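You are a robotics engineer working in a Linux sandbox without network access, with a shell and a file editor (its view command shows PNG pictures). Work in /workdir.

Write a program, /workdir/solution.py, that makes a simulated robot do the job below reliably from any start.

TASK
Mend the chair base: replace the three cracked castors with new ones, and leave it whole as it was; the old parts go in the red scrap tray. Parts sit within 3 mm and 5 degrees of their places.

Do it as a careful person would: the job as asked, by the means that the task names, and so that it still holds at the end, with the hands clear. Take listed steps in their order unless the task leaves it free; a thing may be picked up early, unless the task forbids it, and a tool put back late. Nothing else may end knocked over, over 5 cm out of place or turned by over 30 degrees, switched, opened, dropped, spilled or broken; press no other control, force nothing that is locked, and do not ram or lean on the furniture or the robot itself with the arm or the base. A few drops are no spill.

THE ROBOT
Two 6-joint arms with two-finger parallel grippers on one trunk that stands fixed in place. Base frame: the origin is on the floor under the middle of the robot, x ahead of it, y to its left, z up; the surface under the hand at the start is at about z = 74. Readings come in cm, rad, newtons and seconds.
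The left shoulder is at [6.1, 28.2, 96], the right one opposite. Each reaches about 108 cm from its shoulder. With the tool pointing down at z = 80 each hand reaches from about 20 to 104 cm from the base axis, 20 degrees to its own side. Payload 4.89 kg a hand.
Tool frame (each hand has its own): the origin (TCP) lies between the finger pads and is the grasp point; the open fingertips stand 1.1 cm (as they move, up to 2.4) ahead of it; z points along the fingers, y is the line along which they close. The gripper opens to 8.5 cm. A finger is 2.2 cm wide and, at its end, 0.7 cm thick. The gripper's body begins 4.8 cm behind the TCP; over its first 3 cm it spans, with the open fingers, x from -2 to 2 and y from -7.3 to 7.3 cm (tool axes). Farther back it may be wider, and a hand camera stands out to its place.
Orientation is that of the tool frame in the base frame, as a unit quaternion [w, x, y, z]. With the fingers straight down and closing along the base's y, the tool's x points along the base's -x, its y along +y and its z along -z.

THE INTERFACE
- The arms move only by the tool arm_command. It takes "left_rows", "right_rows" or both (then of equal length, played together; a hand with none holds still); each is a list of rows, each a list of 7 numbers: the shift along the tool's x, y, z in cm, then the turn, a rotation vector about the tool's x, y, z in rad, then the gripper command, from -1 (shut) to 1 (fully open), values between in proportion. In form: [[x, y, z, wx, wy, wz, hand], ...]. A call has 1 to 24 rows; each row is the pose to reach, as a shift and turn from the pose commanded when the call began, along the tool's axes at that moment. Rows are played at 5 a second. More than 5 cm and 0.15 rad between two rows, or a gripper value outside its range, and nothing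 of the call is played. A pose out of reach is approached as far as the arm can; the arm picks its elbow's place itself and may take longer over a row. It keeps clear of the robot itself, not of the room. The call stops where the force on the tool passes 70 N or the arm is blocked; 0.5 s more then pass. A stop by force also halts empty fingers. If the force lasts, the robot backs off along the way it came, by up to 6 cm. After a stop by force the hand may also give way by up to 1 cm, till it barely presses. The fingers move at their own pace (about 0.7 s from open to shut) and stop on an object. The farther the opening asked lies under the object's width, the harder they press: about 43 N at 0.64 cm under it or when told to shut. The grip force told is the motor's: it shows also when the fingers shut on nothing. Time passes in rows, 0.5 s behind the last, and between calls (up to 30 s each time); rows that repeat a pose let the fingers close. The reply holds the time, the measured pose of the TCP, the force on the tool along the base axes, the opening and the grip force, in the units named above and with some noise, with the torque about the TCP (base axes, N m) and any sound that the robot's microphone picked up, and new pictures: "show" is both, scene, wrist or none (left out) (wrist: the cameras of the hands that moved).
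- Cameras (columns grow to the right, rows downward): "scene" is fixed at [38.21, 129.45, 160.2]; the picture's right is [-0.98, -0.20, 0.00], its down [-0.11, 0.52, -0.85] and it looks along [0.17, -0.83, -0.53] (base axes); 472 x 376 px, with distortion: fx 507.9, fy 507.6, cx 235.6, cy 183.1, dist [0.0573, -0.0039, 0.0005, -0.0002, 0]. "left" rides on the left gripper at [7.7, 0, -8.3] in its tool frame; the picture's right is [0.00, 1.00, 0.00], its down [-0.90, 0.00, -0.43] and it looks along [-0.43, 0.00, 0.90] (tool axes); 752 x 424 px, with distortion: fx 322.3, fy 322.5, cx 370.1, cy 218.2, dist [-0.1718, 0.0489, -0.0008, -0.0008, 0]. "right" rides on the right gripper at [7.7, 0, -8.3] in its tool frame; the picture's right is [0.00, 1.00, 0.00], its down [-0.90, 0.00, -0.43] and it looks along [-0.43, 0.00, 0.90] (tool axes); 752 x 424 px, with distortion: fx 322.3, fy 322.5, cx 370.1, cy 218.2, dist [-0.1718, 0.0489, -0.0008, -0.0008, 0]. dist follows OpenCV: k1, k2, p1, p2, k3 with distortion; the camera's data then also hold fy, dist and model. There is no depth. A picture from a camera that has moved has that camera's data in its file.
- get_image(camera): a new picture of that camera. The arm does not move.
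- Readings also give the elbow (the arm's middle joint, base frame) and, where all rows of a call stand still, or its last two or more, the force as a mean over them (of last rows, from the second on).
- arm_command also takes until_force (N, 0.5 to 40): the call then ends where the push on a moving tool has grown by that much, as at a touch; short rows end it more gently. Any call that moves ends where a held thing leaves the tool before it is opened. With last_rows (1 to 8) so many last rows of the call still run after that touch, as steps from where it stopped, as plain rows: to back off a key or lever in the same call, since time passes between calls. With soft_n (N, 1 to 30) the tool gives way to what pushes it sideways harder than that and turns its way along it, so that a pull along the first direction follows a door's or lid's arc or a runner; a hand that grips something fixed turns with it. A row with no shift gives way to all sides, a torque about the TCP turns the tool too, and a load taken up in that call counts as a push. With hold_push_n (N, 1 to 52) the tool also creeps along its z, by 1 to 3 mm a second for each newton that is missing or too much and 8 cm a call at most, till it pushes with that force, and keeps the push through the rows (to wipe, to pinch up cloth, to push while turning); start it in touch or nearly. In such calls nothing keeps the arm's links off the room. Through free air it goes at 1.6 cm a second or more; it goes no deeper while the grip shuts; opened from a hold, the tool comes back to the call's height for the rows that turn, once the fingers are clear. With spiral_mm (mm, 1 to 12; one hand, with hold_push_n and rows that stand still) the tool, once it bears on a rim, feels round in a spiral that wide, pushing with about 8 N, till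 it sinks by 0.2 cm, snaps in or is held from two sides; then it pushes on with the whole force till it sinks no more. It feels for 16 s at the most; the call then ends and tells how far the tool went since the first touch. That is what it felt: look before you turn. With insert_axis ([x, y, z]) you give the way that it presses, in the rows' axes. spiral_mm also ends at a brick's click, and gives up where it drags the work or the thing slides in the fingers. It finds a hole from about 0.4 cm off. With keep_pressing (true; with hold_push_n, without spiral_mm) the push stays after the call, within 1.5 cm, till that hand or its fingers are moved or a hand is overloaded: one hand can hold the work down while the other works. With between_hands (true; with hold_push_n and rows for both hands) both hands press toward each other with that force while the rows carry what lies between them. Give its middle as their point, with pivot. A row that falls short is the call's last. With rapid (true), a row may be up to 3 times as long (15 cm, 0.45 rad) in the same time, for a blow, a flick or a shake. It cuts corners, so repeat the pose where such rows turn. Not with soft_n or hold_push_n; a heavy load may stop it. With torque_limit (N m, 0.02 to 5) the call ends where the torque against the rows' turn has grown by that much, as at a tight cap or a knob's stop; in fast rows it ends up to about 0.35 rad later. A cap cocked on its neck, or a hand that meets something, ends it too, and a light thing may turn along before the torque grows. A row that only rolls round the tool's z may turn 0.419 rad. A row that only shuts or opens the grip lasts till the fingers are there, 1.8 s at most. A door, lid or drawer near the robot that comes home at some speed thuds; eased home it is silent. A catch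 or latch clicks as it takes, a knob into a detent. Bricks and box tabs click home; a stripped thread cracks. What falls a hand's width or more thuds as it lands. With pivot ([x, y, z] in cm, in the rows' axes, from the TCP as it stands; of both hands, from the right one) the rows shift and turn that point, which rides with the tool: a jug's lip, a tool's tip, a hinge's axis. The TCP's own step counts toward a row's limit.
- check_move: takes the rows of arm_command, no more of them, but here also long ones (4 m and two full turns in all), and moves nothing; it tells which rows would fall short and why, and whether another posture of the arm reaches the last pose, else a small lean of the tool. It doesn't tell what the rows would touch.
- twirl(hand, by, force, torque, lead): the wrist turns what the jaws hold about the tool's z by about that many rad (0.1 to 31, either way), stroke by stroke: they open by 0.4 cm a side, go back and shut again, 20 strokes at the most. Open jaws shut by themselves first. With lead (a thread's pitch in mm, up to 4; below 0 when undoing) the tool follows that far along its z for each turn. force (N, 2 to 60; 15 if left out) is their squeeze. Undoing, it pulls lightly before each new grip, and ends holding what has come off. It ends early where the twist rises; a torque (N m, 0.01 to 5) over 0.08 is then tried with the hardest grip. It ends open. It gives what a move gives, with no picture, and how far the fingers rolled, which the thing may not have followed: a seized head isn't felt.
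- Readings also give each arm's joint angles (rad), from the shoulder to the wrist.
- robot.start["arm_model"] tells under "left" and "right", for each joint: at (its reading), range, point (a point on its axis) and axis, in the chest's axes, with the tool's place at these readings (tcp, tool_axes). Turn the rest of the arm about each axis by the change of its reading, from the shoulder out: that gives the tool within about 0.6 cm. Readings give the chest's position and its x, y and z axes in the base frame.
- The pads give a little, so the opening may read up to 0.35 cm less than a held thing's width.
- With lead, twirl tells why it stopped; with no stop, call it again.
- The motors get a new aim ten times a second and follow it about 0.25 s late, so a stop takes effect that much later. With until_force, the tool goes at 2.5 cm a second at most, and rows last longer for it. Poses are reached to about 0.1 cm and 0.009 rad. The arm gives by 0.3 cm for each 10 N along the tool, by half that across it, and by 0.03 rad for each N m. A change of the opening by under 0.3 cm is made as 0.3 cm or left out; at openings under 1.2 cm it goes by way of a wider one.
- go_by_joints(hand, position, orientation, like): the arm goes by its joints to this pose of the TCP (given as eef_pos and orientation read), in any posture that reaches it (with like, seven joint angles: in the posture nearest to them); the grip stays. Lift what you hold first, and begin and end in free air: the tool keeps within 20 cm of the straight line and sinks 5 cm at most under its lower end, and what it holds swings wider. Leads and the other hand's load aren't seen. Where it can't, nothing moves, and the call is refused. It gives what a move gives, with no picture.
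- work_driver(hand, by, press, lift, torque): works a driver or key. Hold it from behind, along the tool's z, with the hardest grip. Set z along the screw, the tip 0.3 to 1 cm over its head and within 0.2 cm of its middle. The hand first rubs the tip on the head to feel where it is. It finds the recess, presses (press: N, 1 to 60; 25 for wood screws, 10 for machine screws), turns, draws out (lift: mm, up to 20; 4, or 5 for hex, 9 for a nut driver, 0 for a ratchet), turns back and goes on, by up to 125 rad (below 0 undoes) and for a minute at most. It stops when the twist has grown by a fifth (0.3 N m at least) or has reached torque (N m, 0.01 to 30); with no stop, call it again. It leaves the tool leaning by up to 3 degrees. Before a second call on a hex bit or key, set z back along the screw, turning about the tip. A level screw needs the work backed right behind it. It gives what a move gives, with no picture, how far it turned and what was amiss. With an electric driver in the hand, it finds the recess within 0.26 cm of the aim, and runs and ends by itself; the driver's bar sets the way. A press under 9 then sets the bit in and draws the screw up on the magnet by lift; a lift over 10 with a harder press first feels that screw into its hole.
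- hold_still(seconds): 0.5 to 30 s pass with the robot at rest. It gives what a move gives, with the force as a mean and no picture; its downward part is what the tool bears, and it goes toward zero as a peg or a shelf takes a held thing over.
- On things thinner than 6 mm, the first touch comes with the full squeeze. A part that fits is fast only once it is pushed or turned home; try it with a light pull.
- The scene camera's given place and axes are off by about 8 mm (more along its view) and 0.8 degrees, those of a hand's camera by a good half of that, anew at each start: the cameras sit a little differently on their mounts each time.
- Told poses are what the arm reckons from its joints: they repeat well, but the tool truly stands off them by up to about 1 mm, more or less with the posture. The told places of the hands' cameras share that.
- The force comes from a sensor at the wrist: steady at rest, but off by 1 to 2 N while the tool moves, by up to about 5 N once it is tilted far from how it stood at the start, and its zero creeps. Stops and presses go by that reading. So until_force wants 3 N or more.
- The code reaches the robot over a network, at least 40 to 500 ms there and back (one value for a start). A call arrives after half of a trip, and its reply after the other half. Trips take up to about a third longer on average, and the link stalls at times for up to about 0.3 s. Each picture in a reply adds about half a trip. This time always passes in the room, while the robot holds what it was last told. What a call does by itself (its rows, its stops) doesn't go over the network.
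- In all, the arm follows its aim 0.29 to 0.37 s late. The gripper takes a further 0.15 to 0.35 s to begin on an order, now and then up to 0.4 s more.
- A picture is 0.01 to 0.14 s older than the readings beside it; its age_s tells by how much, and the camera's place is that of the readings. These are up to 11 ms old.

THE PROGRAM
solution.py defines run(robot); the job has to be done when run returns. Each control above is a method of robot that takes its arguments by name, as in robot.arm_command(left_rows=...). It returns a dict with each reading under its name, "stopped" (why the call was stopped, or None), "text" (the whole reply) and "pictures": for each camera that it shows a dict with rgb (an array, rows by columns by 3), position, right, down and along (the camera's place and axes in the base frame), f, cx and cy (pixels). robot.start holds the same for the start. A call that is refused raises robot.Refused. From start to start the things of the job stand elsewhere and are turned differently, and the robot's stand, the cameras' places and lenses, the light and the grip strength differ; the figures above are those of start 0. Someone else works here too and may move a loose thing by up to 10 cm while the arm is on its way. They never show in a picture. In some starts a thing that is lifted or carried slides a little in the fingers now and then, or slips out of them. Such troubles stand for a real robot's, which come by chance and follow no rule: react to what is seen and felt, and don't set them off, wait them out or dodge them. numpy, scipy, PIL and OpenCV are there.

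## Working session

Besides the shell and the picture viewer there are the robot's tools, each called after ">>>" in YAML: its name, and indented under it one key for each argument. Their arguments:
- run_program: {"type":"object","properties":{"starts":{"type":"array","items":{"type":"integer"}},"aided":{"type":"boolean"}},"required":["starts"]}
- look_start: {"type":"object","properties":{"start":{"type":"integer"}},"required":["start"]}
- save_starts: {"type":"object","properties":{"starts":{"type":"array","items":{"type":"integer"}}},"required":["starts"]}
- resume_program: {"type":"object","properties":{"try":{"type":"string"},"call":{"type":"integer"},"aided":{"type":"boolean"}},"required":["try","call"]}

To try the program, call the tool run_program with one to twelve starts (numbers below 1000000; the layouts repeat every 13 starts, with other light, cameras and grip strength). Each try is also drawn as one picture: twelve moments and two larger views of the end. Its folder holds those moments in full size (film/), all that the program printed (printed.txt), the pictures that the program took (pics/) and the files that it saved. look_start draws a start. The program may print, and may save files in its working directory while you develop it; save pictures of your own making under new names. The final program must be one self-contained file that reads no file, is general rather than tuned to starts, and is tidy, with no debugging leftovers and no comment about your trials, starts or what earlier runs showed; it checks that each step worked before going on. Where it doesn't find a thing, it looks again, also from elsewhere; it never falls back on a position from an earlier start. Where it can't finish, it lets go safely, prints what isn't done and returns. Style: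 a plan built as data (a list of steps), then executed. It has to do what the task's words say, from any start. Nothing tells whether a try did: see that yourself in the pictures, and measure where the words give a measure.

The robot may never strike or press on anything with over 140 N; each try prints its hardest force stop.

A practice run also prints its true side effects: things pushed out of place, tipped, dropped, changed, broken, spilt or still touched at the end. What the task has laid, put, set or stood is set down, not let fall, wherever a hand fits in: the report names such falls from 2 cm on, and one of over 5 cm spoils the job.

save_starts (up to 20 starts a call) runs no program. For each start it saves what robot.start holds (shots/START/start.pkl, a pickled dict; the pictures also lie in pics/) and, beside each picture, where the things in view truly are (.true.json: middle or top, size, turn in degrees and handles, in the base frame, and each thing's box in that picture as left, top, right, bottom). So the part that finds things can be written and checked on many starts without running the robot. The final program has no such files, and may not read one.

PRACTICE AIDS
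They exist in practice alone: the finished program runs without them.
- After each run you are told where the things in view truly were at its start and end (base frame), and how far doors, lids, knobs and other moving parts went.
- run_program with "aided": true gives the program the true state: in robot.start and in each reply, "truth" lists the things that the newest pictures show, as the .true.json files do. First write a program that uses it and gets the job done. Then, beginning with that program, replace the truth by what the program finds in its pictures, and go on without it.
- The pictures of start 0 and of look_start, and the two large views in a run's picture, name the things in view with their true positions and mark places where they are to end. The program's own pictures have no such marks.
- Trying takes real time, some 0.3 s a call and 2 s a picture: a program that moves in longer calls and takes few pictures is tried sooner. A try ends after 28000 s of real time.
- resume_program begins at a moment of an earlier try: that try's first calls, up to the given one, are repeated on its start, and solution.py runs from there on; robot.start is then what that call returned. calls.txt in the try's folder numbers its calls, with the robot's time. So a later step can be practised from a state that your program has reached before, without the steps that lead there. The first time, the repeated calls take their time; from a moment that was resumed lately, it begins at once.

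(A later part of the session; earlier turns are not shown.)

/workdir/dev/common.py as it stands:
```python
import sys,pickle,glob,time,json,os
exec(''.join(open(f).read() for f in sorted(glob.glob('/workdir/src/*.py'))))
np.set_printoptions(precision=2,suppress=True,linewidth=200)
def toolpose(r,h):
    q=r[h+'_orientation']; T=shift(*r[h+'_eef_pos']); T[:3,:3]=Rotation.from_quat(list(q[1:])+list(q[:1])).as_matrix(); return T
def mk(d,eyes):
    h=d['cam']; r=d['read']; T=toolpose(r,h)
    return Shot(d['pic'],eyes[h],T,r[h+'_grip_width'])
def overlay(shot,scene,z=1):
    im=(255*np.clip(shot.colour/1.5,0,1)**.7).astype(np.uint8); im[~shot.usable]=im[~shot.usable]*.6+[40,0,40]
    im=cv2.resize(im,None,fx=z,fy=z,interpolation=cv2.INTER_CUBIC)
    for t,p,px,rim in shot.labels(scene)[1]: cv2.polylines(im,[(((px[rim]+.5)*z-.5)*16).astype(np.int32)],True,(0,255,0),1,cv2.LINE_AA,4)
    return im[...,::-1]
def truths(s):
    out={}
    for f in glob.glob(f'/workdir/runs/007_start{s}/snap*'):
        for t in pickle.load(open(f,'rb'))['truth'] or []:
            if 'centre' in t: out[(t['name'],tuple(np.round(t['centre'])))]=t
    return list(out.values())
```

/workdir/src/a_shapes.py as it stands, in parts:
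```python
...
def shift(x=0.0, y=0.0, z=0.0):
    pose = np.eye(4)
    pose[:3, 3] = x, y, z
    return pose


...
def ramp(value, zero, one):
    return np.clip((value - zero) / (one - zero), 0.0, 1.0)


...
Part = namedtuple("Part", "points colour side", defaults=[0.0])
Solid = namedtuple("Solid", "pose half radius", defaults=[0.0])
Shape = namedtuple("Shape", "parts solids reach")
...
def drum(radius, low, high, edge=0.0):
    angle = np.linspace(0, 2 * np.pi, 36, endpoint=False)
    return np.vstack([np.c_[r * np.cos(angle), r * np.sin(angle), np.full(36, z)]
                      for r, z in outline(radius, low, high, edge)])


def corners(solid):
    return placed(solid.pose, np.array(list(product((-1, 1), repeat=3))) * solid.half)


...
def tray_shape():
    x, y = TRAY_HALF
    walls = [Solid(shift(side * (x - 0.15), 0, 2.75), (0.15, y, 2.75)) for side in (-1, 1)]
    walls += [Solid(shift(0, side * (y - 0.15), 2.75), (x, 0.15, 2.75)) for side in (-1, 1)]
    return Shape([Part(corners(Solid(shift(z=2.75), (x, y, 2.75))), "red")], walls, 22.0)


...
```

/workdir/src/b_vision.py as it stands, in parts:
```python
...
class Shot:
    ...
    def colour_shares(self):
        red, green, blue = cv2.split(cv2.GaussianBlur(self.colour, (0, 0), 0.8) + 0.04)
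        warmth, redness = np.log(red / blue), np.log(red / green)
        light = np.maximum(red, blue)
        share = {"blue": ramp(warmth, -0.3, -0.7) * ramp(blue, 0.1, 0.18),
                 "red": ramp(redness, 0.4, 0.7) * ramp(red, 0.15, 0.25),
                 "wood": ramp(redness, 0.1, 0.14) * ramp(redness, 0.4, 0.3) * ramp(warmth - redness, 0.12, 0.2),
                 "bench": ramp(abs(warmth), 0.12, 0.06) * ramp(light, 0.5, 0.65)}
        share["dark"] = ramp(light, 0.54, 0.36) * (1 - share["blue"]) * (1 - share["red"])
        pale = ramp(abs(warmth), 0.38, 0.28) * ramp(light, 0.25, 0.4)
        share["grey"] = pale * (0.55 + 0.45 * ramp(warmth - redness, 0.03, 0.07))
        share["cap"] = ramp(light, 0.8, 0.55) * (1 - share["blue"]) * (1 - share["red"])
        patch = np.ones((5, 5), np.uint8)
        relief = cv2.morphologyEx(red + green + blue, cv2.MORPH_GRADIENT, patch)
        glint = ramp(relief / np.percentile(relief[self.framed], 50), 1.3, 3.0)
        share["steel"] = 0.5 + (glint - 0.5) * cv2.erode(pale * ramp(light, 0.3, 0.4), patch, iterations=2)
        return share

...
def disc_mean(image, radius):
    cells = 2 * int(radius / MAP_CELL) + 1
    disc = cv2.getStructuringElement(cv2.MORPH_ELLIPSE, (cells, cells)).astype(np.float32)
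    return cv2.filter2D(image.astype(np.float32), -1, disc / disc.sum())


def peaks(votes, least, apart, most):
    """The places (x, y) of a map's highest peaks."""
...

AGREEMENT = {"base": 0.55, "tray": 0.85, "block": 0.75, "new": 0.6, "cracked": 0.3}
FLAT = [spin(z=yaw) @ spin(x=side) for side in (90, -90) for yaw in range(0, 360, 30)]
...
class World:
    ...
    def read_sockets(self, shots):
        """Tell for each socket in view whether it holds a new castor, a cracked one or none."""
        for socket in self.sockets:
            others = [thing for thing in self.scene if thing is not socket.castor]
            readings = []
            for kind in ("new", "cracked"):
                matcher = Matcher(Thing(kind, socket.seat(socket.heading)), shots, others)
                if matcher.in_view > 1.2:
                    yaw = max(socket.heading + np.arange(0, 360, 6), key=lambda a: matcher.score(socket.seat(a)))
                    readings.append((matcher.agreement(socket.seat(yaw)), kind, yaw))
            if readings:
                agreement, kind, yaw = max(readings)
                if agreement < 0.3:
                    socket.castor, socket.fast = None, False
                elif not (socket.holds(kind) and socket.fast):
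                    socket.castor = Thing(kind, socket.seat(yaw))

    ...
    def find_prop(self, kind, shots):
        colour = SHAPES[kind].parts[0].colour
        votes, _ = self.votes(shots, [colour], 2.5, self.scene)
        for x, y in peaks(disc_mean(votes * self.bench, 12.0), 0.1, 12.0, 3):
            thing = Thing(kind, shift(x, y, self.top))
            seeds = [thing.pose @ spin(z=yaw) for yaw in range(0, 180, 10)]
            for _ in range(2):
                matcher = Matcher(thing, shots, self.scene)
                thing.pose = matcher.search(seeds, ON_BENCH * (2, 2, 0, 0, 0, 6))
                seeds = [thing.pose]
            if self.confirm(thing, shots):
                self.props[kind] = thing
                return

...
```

View /workdir/a.png

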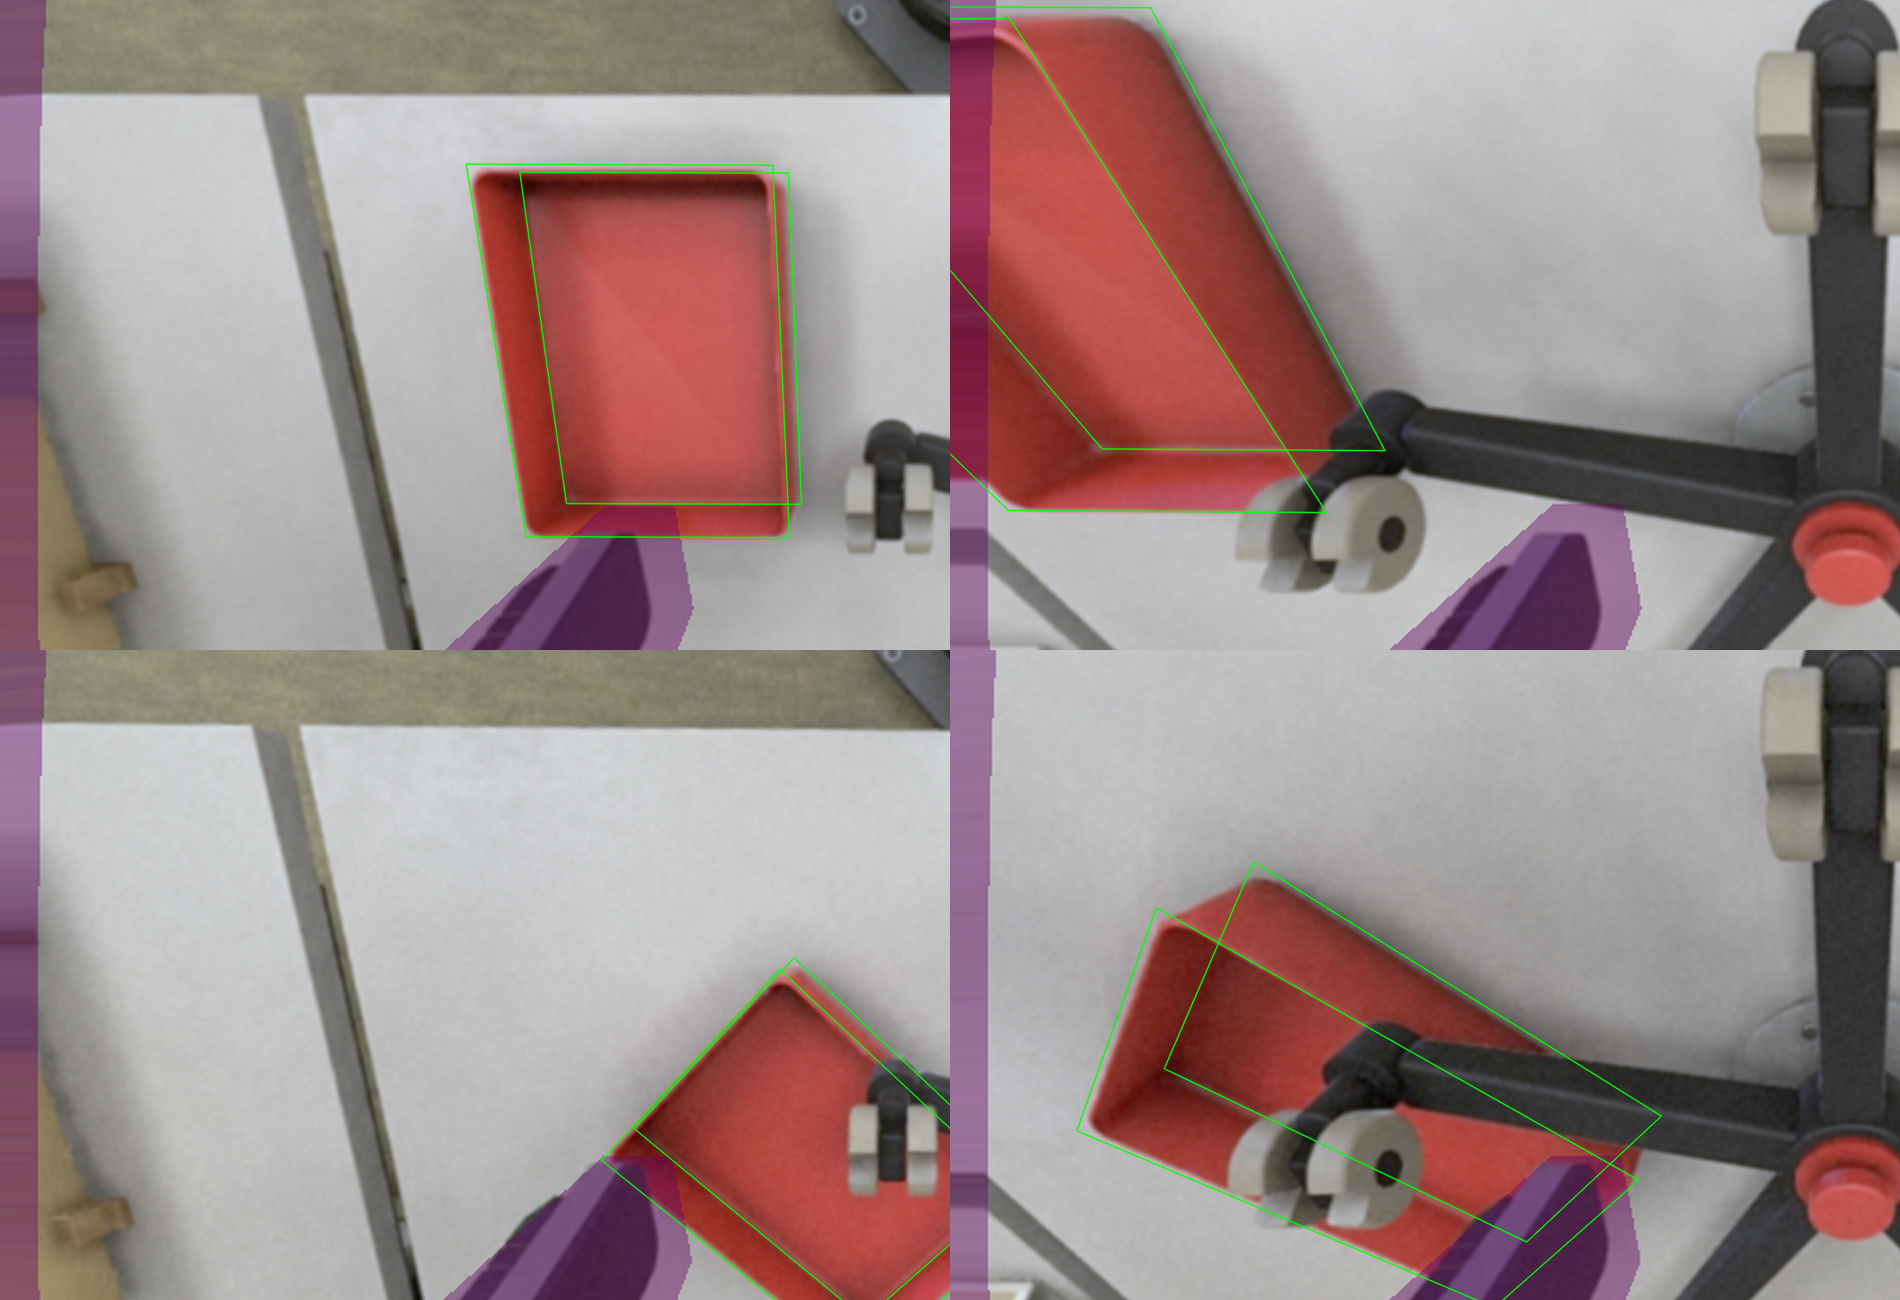

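```bash
cd /workdir && python3 - <<'E'
s=open('src/b_vision.py').read()
s=s.replace('''ramp(redness, 0.1, 0.14) * ramp(redness, 0.4, 0.3) * ramp(warmth - redness, 0.12, 0.2),''','''ramp(redness - 0.3 * warmth, -0.02, 0.015) * ramp(redness, 0.4, 0.3) * ramp(warmth, 0.2, 0.3),''')
s=s.replace("peaks(disc_mean(votes * self.bench, 12.0), 0.1, 12.0, 3)","peaks(disc_mean(votes * self.bench, 12.0), 0.1, 12.0, 5)")
s=s.replace('"block": 0.75, "new": 0.6,','"block": 0.6, "new": 0.55,').replace('if agreement < 0.3:','if agreement < 0.15:')
open('src/b_vision.py','w').write(s)
s=open('src/a_shapes.py').read()
s=s.replace('''    return Shape([Part(corners(Solid(shift(z=2.75), (x, y, 2.75))), "red")], walls, 22.0)''','''    posts = [drum(1.0, 0.1, 5.5, 0.4)[::3] + (a * (x - 1.05), b * (y - 1.05), 0) for a in (-1, 1) for b in (-1, 1)]
    return Shape([Part(np.vstack(posts), "red")], walls, 22.0)''')
open('src/a_shapes.py','w').write(s)
E
OMP_NUM_THREADS=1 N=6 C=4 python3 dev/tv.py
```

```text
== 1 True [ 0.67 -0.5   0.  ]
  base [ 0.1  -0.05 -0.03] 35.98 [('new', -0.1, 0.96), ('cracked', -0.1, 0.82), ('cracked', -0.1, 0.96), ('cracked', -0.1, 0.7), ('new', -0.1, 0.95)]
   leaflet [93.65 38.5  87.27] None 0.0
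   tray [ 57.9  -32.31  73.97] err [ 0.1  -0.01  0.02]  agree 0.98 3.2
   block [42.44 32.17 73.97] err [ 0.04 -0.13 -0.03]  agree 0.99 2.8
   new [73.6  19.39 76.36] err [-0.04 -0.11  0.06]  agree 0.72 4.0
   new [51.93 32.55 76.17] err [ 0.06 -0.05 -0.13]  agree 0.9 4.0
   new [43.05 27.57 79.09] err [ 0.04 -0.05 -0.22]  agree 0.97 4.0
   [ 1.04  4.87  6.66 27.47]
== 2 True [ 0.17 -0.5   0.  ]
  base [ 0.13 -0.01  0.02] 35.95 [('new', -0.1, 0.94), ('cracked', -0.1, 0.48), ('cracked', -0.1, 0.89), ('cracked', -0.1, 0.37), ('new', -0.1, 0.93)]
   leaflet [93.65 35.   87.32] None 0.0
   tray [ 64.06 -36.53  74.02] err [ 0.06 -0.03  0.07]  agree 0.92 2.9
   block [45.86 25.   74.02] err [0.06 0.   0.02]  agree 0.99 3.8
   new [69.25  8.62 76.36] err [0.06 0.03 0.06]  agree 0.9 3.8
   new [51.65  1.35 76.34] err [0.02 0.05 0.04]  agree 0.96 4.0
   new [41.15  4.53 76.34] err [0.06 0.06 0.04]  agree 0.76 4.0
   cracked [ 87.4  -62.37  77.36] err [ 30.15 -34.97  -6.53] BAD agree 0.36 2.0
   [ 1.01  4.6   6.35 14.89]
== 3 True [-0.33  0.31  0.  ]
  base [ 0.03  0.   -0.03] 35.97 [('new', -0.2, 0.94), ('cracked', -0.2, 0.72), ('cracked', -0.2, 0.87), ('cracked', -0.2, 0.59), ('new', -0.2, 0.96)]
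   leaflet [93.15 29.33 87.27] [ 0.35  0.13 -0.03] -1.0
   tray [ 57.03 -48.52  73.97] err [ 0.03 -0.02  0.02]  agree 1.0 3.3
   block [50.74 19.99 73.97] err [-0.06 -0.01 -0.03]  agree 0.99 3.9
   new [52.02 -0.43 76.31] err [-0.09  0.    0.01]  agree 0.83 4.0
   new [61.14 38.97 76.32] err [-0.06 -0.03  0.02]  agree 0.61 2.7
   [ 0.85  4.17  5.78 25.41]
== 4 True [-0.2  -0.19  0.  ]
  base [ 0.07  0.   -0.06] 36.13 [('new', -0.1, 0.96), ('cracked', -0.1, 0.44), ('cracked', -0.1, 0.88), ('cracked', -0.1, 0.66), ('new', -0.1, 0.93)]
   leaflet [88.65 49.   87.24] None 0.0
   tray [ 47.15 -28.52  73.94] err [ 0.15 -0.02 -0.01]  agree 1.0 3.3
   block [40.72 39.97 73.94] err [-0.08 -0.03 -0.06]  agree 0.99 3.9
   new [50.83 44.75 76.31] err [-0.08 -0.    0.01]  agree 0.85 4.0
   new [65.32 45.19 76.31] err [-0.13 -0.    0.01]  agree 0.81 3.9
   new [59.51 25.08 76.28] err [-0.12  0.04 -0.02]  agree 0.9 3.0
   [ 0.78  4.36  5.87 24.61]
== 5 True [ 0.11 -0.19  0.  ]
  base [0.16 0.03 0.02] 35.91 [('new', -0.0, 0.96), ('cracked', -0.0, 0.56), ('cracked', -0.0, 0.83), ('cracked', -0.0, 0.79), ('new', -0.0, 0.95)]
   leaflet [92.65 49.83 87.32] None -1.0
   tray [ 52.1  -28.48  74.02] err [0.1  0.02 0.07]  agree 1.0 3.4
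   block [45.89 40.03 74.02] err [0.09 0.03 0.02]  agree 0.99 3.9
   new [55.67 51.88 76.34] err [0.08 0.12 0.04]  agree 0.8 4.0
   new [57.49 41.7  76.33] err [0.16 0.07 0.03]  agree 0.79 3.8
   new [43.86 58.9  76.16] err [ 0.12  0.09 -0.14]  agree 0.9 2.0
   cracked [43.38 71.01 75.64] err [-14.18  38.38  -9.63] BAD agree 0.5 2.0
   [ 0.75  4.6   6.27 24.39]
== 6 True [0.49 0.19 0.  ]
  base [ 0.15 -0.04  0.01] 36.18 [('new', -0.1, 0.98), ('cracked', -0.1, 0.71), ('cracked', -0.1, 0.92), ('cracked', -0.1, 0.63), ('new', -0.1, 0.97)]
   leaflet [92.64 49.66 87.31] None -2.0
   tray [ 52.24 -28.6   74.01] err [ 0.24 -0.1   0.06] BAD agree 1.0 3.3
   block [45.78 39.88 74.01] err [-0.02 -0.12  0.01]  agree 0.99 3.8
   new [39.65 33.59 76.33] err [-0.   -0.1   0.03]  agree 0.69 4.0
   new [38.78 18.71 76.34] err [ 0.09 -0.05  0.04]  agree 0.7 3.7
   new [65.13 23.76 76.33] err [0.02 0.01 0.03]  agree 0.9 3.2
   [ 0.81  4.29  5.81 21.33]
== 7 False False
  base [ 0.12  0.09 -0.09] 36.02 [('new', 0.1, 0.97), ('cracked', 0.1, 0.79), ('cracked', 0.1, 0.94), ('cracked', 0.1, 0.78), ('new', 0.1, 0.95)]
   leaflet [102.14  39.34  87.21] None 2.0
   tray [ 62.11 -38.47  73.91] err [ 0.11  0.03 -0.04]  agree 1.0 3.3
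   block [58.81 24.   73.91] err [ 0.01  0.1  -0.09]  agree 0.99 4.0
   new [77.71 15.07 76.24] err [ 0.05  0.07 -0.06]  agree 0.86 3.7
   new [60.34  5.02 76.25] err [ 0.06  0.1  -0.05]  agree 0.94 3.8
   new [50.39 50.62 76.34] err [-0.    0.08  0.04]  agree 0.93 2.0
   cracked [ 75.94 -60.25  76.75] err [  6.38 -38.11  -8.76] BAD agree 0.36 2.0
   [ 1.66  5.48  7.08 15.56]
== 8 True [ 0.49 -0.31  0.  ]
  base [ 0.02  0.06 -0.01] 36.12 [('new', -0.1, 0.98), ('cracked', -0.1, 0.74), ('cracked', -0.1, 0.95), ('cracked', -0.1, 0.57), ('new', -0.1, 0.96)]
   leaflet [98.15 39.   87.29] None 0.0
   tray [ 72.95 -30.46  73.99] err [0.05 0.14 0.04]  agree 0.97 2.9
   block [50.69 30.   73.99] err [-0.11  0.   -0.01]  agree 0.99 3.9
   new [73.32 33.81 76.36] err [-0.12  0.1   0.06]  agree 0.77 3.8
   new [48.5  10.5  76.37] err [-0.01  0.02  0.07]  agree 0.7 4.0
   new [76.8  17.2  76.37] err [-0.2   0.03  0.07]  agree 0.55 4.0
   [ 0.84  4.51  5.99 29.73]
== 9 True [ 0.17 -1.    0.  ]
  base [0.06 0.02 0.  ] 36.07 [('new', 0.0, 0.96), ('cracked', 0.0, 0.83), ('cracked', 0.0, 0.83), ('cracked', 0.0, 0.73), ('new', 0.0, 0.94)]
   leaflet [80.15 36.   87.3 ] [0.15 1.2  0.  ] 0.0
   tray [ 47.1  -43.55  74.  ] err [ 0.1  -0.05  0.05]  agree 1.0 3.3
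   block [40.69 25.01 74.  ] err [-0.11  0.01  0.  ]  agree 0.99 3.9
   new [50.72 29.03 76.34] err [-0.11  0.09  0.04]  agree 0.75 4.0
   new [46.   44.57 76.31] err [-0.13 -0.04  0.01]  agree 0.78 2.0
   new [44.92  6.07 76.34] err [-0.07 -0.07  0.04]  agree 0.65 4.0
   [ 0.84  4.47  5.92 24.07]
== 10 True [ 0.49 -0.12  0.  ]
  base [ 0.08  0.01 -0.05] 36.04 [('new', -0.1, 0.98), ('cracked', -0.1, 0.72), ('cracked', -0.1, 0.94), ('cracked', -0.1, 0.62), ('new', -0.1, 0.96)]
   leaflet [103.65  44.    87.25] None 0.0
   tray [ 62.1  -33.5   73.95] err [ 0.1 -0.   0. ]  agree 1.0 3.3
   block [55.38 36.38 73.95] err [-0.02 -0.02 -0.05]  agree 0.99 3.7
   new [85.77 33.54 76.33] err [-0.05 -0.01  0.03]  agree 0.69 3.8
   new [61.76 42.89 76.31] err [-0.06  0.04  0.01]  agree 0.84 4.0
   new [75.77 20.27 76.3 ] err [-0.03  0.05  0.  ]  agree 0.89 3.6
   [ 0.82  4.2   5.71 24.32]
== 11 True [-0.2   0.12  0.  ]
  base [ 0.14 -0.03 -0.09] 36.01 [('new', -0.4, 0.96), ('cracked', -0.4, 0.68), ('cracked', -0.4, 0.94), ('cracked', -0.4, 0.56), ('new', -0.4, 0.94)]
   leaflet [93.64 44.16 87.21] None -2.0
   tray [ 64.63 -22.26  73.91] err [ 0.13 -0.06 -0.04]  agree 1.0 2.9
   block [45.79 34.99 73.91] err [-0.01 -0.01 -0.09]  agree 0.99 3.8
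   new [64.47 18.47 76.25] err [ 0.03 -0.02 -0.05]  agree 0.84 2.8
   [ 0.86  3.54  4.72 17.55]
== 12 True [-0.01 -0.5   0.  ]
  base [0.11 0.06 0.02] 36.01 [('new', -0.0, 0.98), ('cracked', -0.0, 0.78), ('cracked', -0.0, 0.93), ('cracked', -0.0, 0.68), ('new', -0.0, 0.96)]
   leaflet [93.65 40.   87.32] None 0.0
   tray [ 52.1  -38.43  74.02] err [0.1  0.07 0.07]  agree 1.0 3.3
   block [45.82 30.02 74.02] err [0.02 0.02 0.02]  agree 0.99 3.9
   new [60.03 42.84 76.39] err [0.02 0.01 0.09]  agree 0.66 4.0
   new [57.14 29.83 76.38] err [0.02 0.04 0.08]  agree 0.87 4.0
   new [51.17  5.11 76.35] err [-0.    0.09  0.05]  agree 0.96 3.9
   [ 0.57  3.    4.12 17.34]
```

```bash
cd /workdir && cat dev/e3.py; cut -c1-220 runs/006_start0/printed.txt | head -70; grep -h "pull\|push" runs/007_start{1,2,3,4}/printed.txt; head -12 runs/006_start0/calls.txt | cut -c1-200; grep -h STOP runs/00*/printed.txt | cut -c1-400 | head -5
```

```text
def tr(r):
    for t in r.get('truth',[]):
        if t['name']=='blue castor' and abs(t['centre'][0]-62)<5 and abs(t['centre'][1]-27)<5: print('    ',t.get('centre'),t.get('yaw'),t.get('tilt'),t.get('foot_top_z'))
def run(robot):
    x=X(robot); h='left'
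    p,R=x.pose(h); x.rep(h,'begin')
    def nudge(d):
        v=[float(a) for a in R.T@d]
        x.last=robot.arm_command(left_rows=[v+[0,0,0,-1]]*4)
        return np.array(x.last['left_mean force'])
    for off in [(0,0,0),(.2,.15,0),(-.12,.15,0),(.03,.32,0),(.03,-.15,0),(.03,.14,0)]:
        x.move(h,p+off-[0,0,.3],R); x.move(h,p+off-[0,0,.3],R)
        F0=nudge([0,0,0]); F=np.zeros(3); print('try',off,np.round(x.pose(h)[0]-p,2))
        for i in range(22):
            deep=x.pose(h)[0][2]-p[2]<-.95
            F=nudge([F[0]*.02,F[1]*.02,-(.3 if deep and F[2]<2 else np.clip((6-F[2])*.025,0,.12))])-F0
            print('   ',np.round(x.pose(h)[0]-p,2),np.round(F,1),np.round(x.last['left_force']-F0,1))
            if F[2]>4.5 and np.hypot(*F[:2])<1: break
        tr(x.snap(h,'in'))
        if off[1]!=.14:
            x.move(h,x.pose(h)[0]*[1,1,0]+[0,0,p[2]+.3],step=.5)
    if x.pose(h)[0][2]-p[2]>-2.3: return
    nudge([0,0,.12])
    x.still(h,1,1); x.rep(h,'open'); tr(x.snap(h,'open'))
    x.move(h,x.pose(h)[0]-9*R[:,2])
    S=np.array([61.85,27.40,82.5])
    def top(yaw,dz): return S+Rz(yaw)@[1.2,0,3.3+dz],Rz(yaw)@DOWN
    x.move(h,*top(-60,9)); x.move(h,*top(-60,4)); x.move(h,*top(-60,0),step=1); tr(x.snap(h,'top'))
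    x.still(h,1,-1); x.rep(h,'regrip'); tr(x.snap(h,'regrip'))
    x.last=robot.arm_command(left_rows=[[0,0,0,0,0,-np.radians(40)*i/10,-1] for i in range(1,11)],pivot=[1.2,0,0]); x.rep(h,'turned'); tr(x.snap(h,'turned'))
    for i in range(7):
        x.last=robot.arm_command(left_rows=[[0,0,.3,0,0,0,-1]]*3); x.rep('left','push')
    tr(x.snap(h,'pushed'))
    for i in range(9):
        x.last=robot.arm_command(left_rows=[[0,0,-.3,0,0,0,-1]]*3); x.rep('left','back')
        if x.last['left_force'][2]<3: break
    for i in range(4):
        x.last=robot.arm_command(left_rows=[[0,0,0,0,0,-.02,-1]]*2,pivot=[1.2,0,0]); x.rep(h,'twist'); tr(x.snap(h,'twist'))
    x.last=robot.arm_command(left_rows=[[0,0,0,0,0,.08,-1]]*2,pivot=[1.2,0,0])
    x.still(h,1,1); x.move(h,*top(-20,14)); tr(x.snap(h,'end'))
begin left t 58.8 [62.59, 25.4, 88.96] [0.334, -0.19, 0.898, 0.213] F [-3.0, -0.7, -0.9] T [0.08, -0.34, -0.15] w 5.04 40.8 stop None []
try (0, 0, 0) [ 0.01 -0.02 -0.31]
    [ 0.02 -0.01 -0.41] [-0.2 -0.4  0. ] [-0.1 -0.4  0. ]
    [ 0.01 -0.02 -0.54] [-0.3 -0.3  0.2] [-0.4 -0.4  0.2]
    [ 0.03  0.03 -0.63] [0.6 0.8 1.7] [0.8 1.2 1.9]
    [ 0.03  0.06 -0.66] [0.6 1.2 3.7] [0.4 1.2 3.8]
    [ 0.02  0.11 -0.78] [0.8 2.3 4.8] [0.8 2.3 4.8]
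    [ 0.02  0.11 -0.78] [0.8 2.3 4.8] [0.7 2.3 4.8]
    [ 0.02  0.14 -0.8 ] [1.3 1.6 4.4] [1.4 1.5 4.1]
    [ 0.03  0.16 -0.82] [1.5 1.3 4.2] [1.7 1.3 4.2]
    [ 0.1   0.19 -1.01] [ 0.5 -0.3  0.2] [ 0.9 -0.2  0. ]
    [ 0.11  0.21 -1.21] [ 0.8 -0.6  0.5] [ 1.2 -0.8  0.7]
    [ 0.11  0.14 -1.54] [-0.8  2.   0.8] [-0.8  2.1  0.7]
    [ 0.09  0.19 -1.88] [0.2 0.3 0.2] [ 0.1  0.3 -0.2]
    [ 0.09  0.18 -2.19] [0.3 0.7 0.1] [0.1 0.8 0.1]
    [ 0.1   0.18 -2.51] [ 0.6 -0.2 -0. ] [ 0.6 -0.1 -0.2]
    [ 0.12  0.18 -2.62] [-0.7 -0.1  5.1] [0.2 0.1 6.2]
     [62.9, 25.9, 84.4] -149.0 0 [80.4, 88.4]
try (0.2, 0.15, 0) [ 0.3   0.14 -0.34]
    [ 0.3   0.14 -0.34] [0. 0. 0.] [-0.  -0.   0.1]
    [ 0.29  0.17 -0.47] [-0.  -0.   0.1] [-0.   0.2  0.2]
    [ 0.21  0.12 -0.64] [-0.2  0.4  0. ] [-0.4  0.4 -0.1]
    [ 0.22  0.15 -0.7 ] [-1.1  0.6  1.1] [-1.  1.  1.]
    [ 0.18  0.16 -0.75] [-1.4  1.1  2.7] [-1.4  1.2  3. ]
    [ 0.16  0.2  -0.98] [-2.6  1.4  0.6] [-3.2  1.2 -0.4]
    [ 0.12  0.21 -1.21] [-1.1  1.   0.2] [-0.8  1.2  0.2]
    [ 0.1   0.22 -1.54] [-0.7  1.   0.9] [-0.7  0.7  1.2]
    [ 0.09  0.28 -1.86] [-0.9 -0.8  0.5] [-1.1 -1.3  0.2]
    [ 0.09  0.26 -2.15] [-0.1  0.   1.4] [-0.2  0.3  1.6]
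    [ 0.07  0.27 -2.44] [ 0.1 -0.1  1. ] [-0.1 -0.4  1. ]
    [ 0.09  0.24 -2.61] [-0.2  0.1  4.5] [-0.1  0.4  4.8]
    [ 0.1   0.24 -2.61] [-0.1  0.1  4.9] [-0.1  0.3  4.8]
     [62.9, 26.0, 84.4] -149.0 0 [80.4, 88.4]
try (-0.12, 0.15, 0) [-0.19  0.2  -0.27]
    [-0.2   0.21 -0.38] [-0.2 -0.2 -0.2] [-0.2 -0.4 -0.2]
    [-0.18  0.23 -0.49] [0.2 0.3 0.1] [0.2 0.5 0.3]
    [-0.13  0.2  -0.62] [1.6 0.1 2.5] [ 2.2 -0.   3. ]
    [-0.1   0.19 -0.65] [2.2 0.2 3.7] [1.9 0.3 3.9]
    [-0.05  0.17 -0.73] [2.9 0.7 4.9] [3.1 1.  4.8]
    [-0.02  0.17 -0.75] [1.6 1.5 4.5] [1.6 1.3 4.4]
    [ 0.    0.2  -0.77] [1.5 1.6 4.3] [1.4 1.5 4.3]
    [ 0.03  0.21 -0.8 ] [1.5 1.6 4.3] [1.5 1.6 4.2]
    [ 0.03  0.27 -0.99] [ 0.3 -0.3  0.2] [-0.1  0.1  0. ]
    [ 0.07  0.28 -1.28] [-0.1  0.3  0.1] [-0.3  0.2 -0.1]
    [ 0.06  0.27 -1.5 ] [0.2 0.3 0. ] [0.1 0.3 0. ]
    [ 0.09  0.27 -1.88] [ 0.1 -0.1 -0.4] [-0.1  0.1 -0.5]
    [ 0.09  0.27 -2.19] [-0.1  0.1 -0.1] [-0.3  0.2 -0.3]
    [ 0.08  0.28 -2.45] [ 0.1 -0.3 -0.1] [ 0.  -0.5 -0.2]
    [ 0.1   0.25 -2.6 ] [ 0.5 -0.6  3.5] [ 0.5 -0.6  3.8]
    [ 0.11  0.24 -2.6 ] [ 0.3 -0.2  5. ] [ 0.3 -0.2  4.9]
     [62.9, 26.0, 84.4] -149.0 0 [80.4, 88.4]
try (0.03, 0.32, 0) [ 0.01  0.29 -0.29]
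    [ 0.    0.31 -0.41] [0.1 0.  0.2] [ 0.2 -0.1  0.2]
    [ 0.02  0.32 -0.51] [-0.1 -0.   0.2] [-0.2  0.1  0. ]
    [ 0.02  0.31 -0.66] [-0.4  0.2  0.2] [-0.6 -0.   0.5]
    [ 0.04  0.32 -0.75] [-0.2 -0.   0.4] [-0.2 -0.1  0.5]
    [ 0.03  0.31 -0.88] [-0.2  0.3  0.1] [-0.1  0.2  0. ]
    [ 0.03  0.31 -0.98] [-0.2  0.3 -0.4] [-0.3  0.5 -0.4]
    [ 0.04  0.33 -1.25] [-0.2  0.7 -0.3] [-0.5  0.8 -0.2]
    [ 0.06  0.32 -1.57] [-0.1  0.4  0.5] [-0.   0.4  0.4]
    [ 0.04  0.34 -1.87] [ 1.3 -2.5  1.2] [ 1.4 -2.3  1.2]
    [ 0.08  0.34 -2.19] [ 0.5 -0.9 -0.5] [ 0.3 -0.9 -0.8]
    [ 0.09  0.32 -2.52] [ 0.5 -0.5 -0.1] [ 0.6  0.1 -0.4]
    [ 0.1   0.3  -2.57] [0.3 0.1 3.8] [0.5 0.5 3.8]
    [ 0.1   0.3  -2.57] [0.3 0.2 4. ] [ 0.3 -0.   4. ]
    [ 0.1   0.29 -2.6 ] [0.2 0.5 6.4] [0.1 0.7 6.4]
     [62.9, 26.0, 84.5] -149.0 1 [80.4, 88.5]
try (0.03, -0.15, 0) [ 0.02 -0.18 -0.35]
    [ 0.05 -0.17 -0.48] [-0.1  0.1 -0.1] [-0.2  0.4 -0.1]
    [ 0.06 -0.18 -0.51] [ 0.1 -0.1  2.6] [ 0.3 -0.2  3.2]
pull 45.1 [(-11.9, 85.45), (-17.0, 85.45), (-0.1, 86.37)] pop
push [(12.7, 85.57), (17.7, 85.56), (20.5, 85.47)] snap
pull 44.8 [(-11.8, 85.44), (-18.7, 85.44), (-0.9, 86.28)] pop
push [(12.3, 85.56), (16.9, 85.55), (14.0, 85.47)] snap
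pull 41.9 [(-11.9, 85.37), (-18.0, 85.38), (-0.3, 86.17)] pop
push [(6.8, 85.48), (11.4, 85.47), (20.4, 85.37)] snap
pull 41.8 [(-12.4, 85.39), (-18.8, 85.39), (-0.6, 86.23)] pop
push [(18.0, 85.5), (23.0, 85.48), (24.4, 85.4)] snap
pull 43.5 [(-17.9, 85.45), (-24.1, 85.45), (-0.7, 86.52)] pop
push [(27.4, 85.54), (31.8, 85.51), (35.1, 85.45)] snap
pull 43.8 [(-18.5, 85.4), (-22.1, 85.41), (-1.2, 86.38)] pop
push [(23.0, 85.5), (27.5, 85.49), (35.2, 85.41)] snap
pull 48.7 [(-15.1, 85.38), (-19.7, 85.38), (-1.1, 86.35)] pop
push [(21.7, 85.48), (26.3, 85.46), (28.8, 85.42)] snap
pull 48.5 [(-12.0, 85.4), (-19.1, 85.4), (-1.0, 86.41)] pop
push [(20.7, 85.49), (24.9, 85.48), (29.8, 85.41)] snap
1 1.8 s arm_command
2 3.9 s arm_command
3 6.7 s arm_command
4 10.5 s arm_command
5 13.3 s arm_command
6 18.7 s arm_command
7 19.1 s get_image
8 20.9 s arm_command
9 22.8 s arm_command
10 23.3 s get_image
11 26.3 s arm_command
12 26.8 s get_image
STOP left t 18.7 [54.0, 58.05, 78.33] [-0.249, -0.001, 0.969, 0.004] F [0.7, -1.7, -0.6] T [0.2, 0.09, -0.12] w 4.68 40.1 stop stopped in row 22 (left hand): the force on the tool changed by as much as was asked; the commanded pose now lies on the row's line, as far along as the tool got [('stopped in row 22 (left hand)', "the force on the tool changed by as much as was asked; the commanded pose n
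STOP left t 63.9 [62.64, 25.49, 88.25] [0.337, -0.19, 0.897, 0.213] F [-2.5, 0.0, -0.9] T [0.18, -0.34, -0.14] w 5.04 40.5 stop stopped in row 5 (left hand): the force on the tool changed by as much as was asked; the commanded pose now lies on the row's line, as far along as the tool got [('stopped in row 5 (left hand)', "the force on the tool changed by as much as was asked; the commanded pose no
STOP left t 69.7 [62.67, 25.47, 88.29] [0.337, -0.19, 0.897, 0.214] F [-3.5, -0.6, 0.2] T [0.28, -0.37, -0.13] w 5.04 40.6 stop stopped in row 6 (left hand): the force on the tool changed by as much as was asked; the commanded pose now lies on the row's line, as far along as the tool got [('stopped in row 6 (left hand)', "the force on the tool changed by as much as was asked; the commanded pose no
STOP left t 75.6 [62.88, 25.39, 88.42] [0.337, -0.19, 0.897, 0.213] F [-2.6, -1.5, -0.2] T [0.2, -0.38, -0.11] w 5.04 39.9 stop stopped in row 5 (left hand): the force on the tool changed by as much as was asked; the commanded pose now lies on the row's line, as far along as the tool got [('stopped in row 5 (left hand)', "the force on the tool changed by as much as was asked; the commanded pose no
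STOP left t 81.5 [62.56, 25.45, 88.26] [0.337, -0.188, 0.897, 0.217] F [-3.0, -0.3, 0.5] T [0.24, -0.41, -0.17] w 5.04 40.8 stop stopped in row 5 (left hand): the force on the tool changed by as much as was asked; the commanded pose now lies on the row's line, as far along as the tool got [('stopped in row 5 (left hand)', "the force on the tool changed by as much as was asked; the commanded pose n
```

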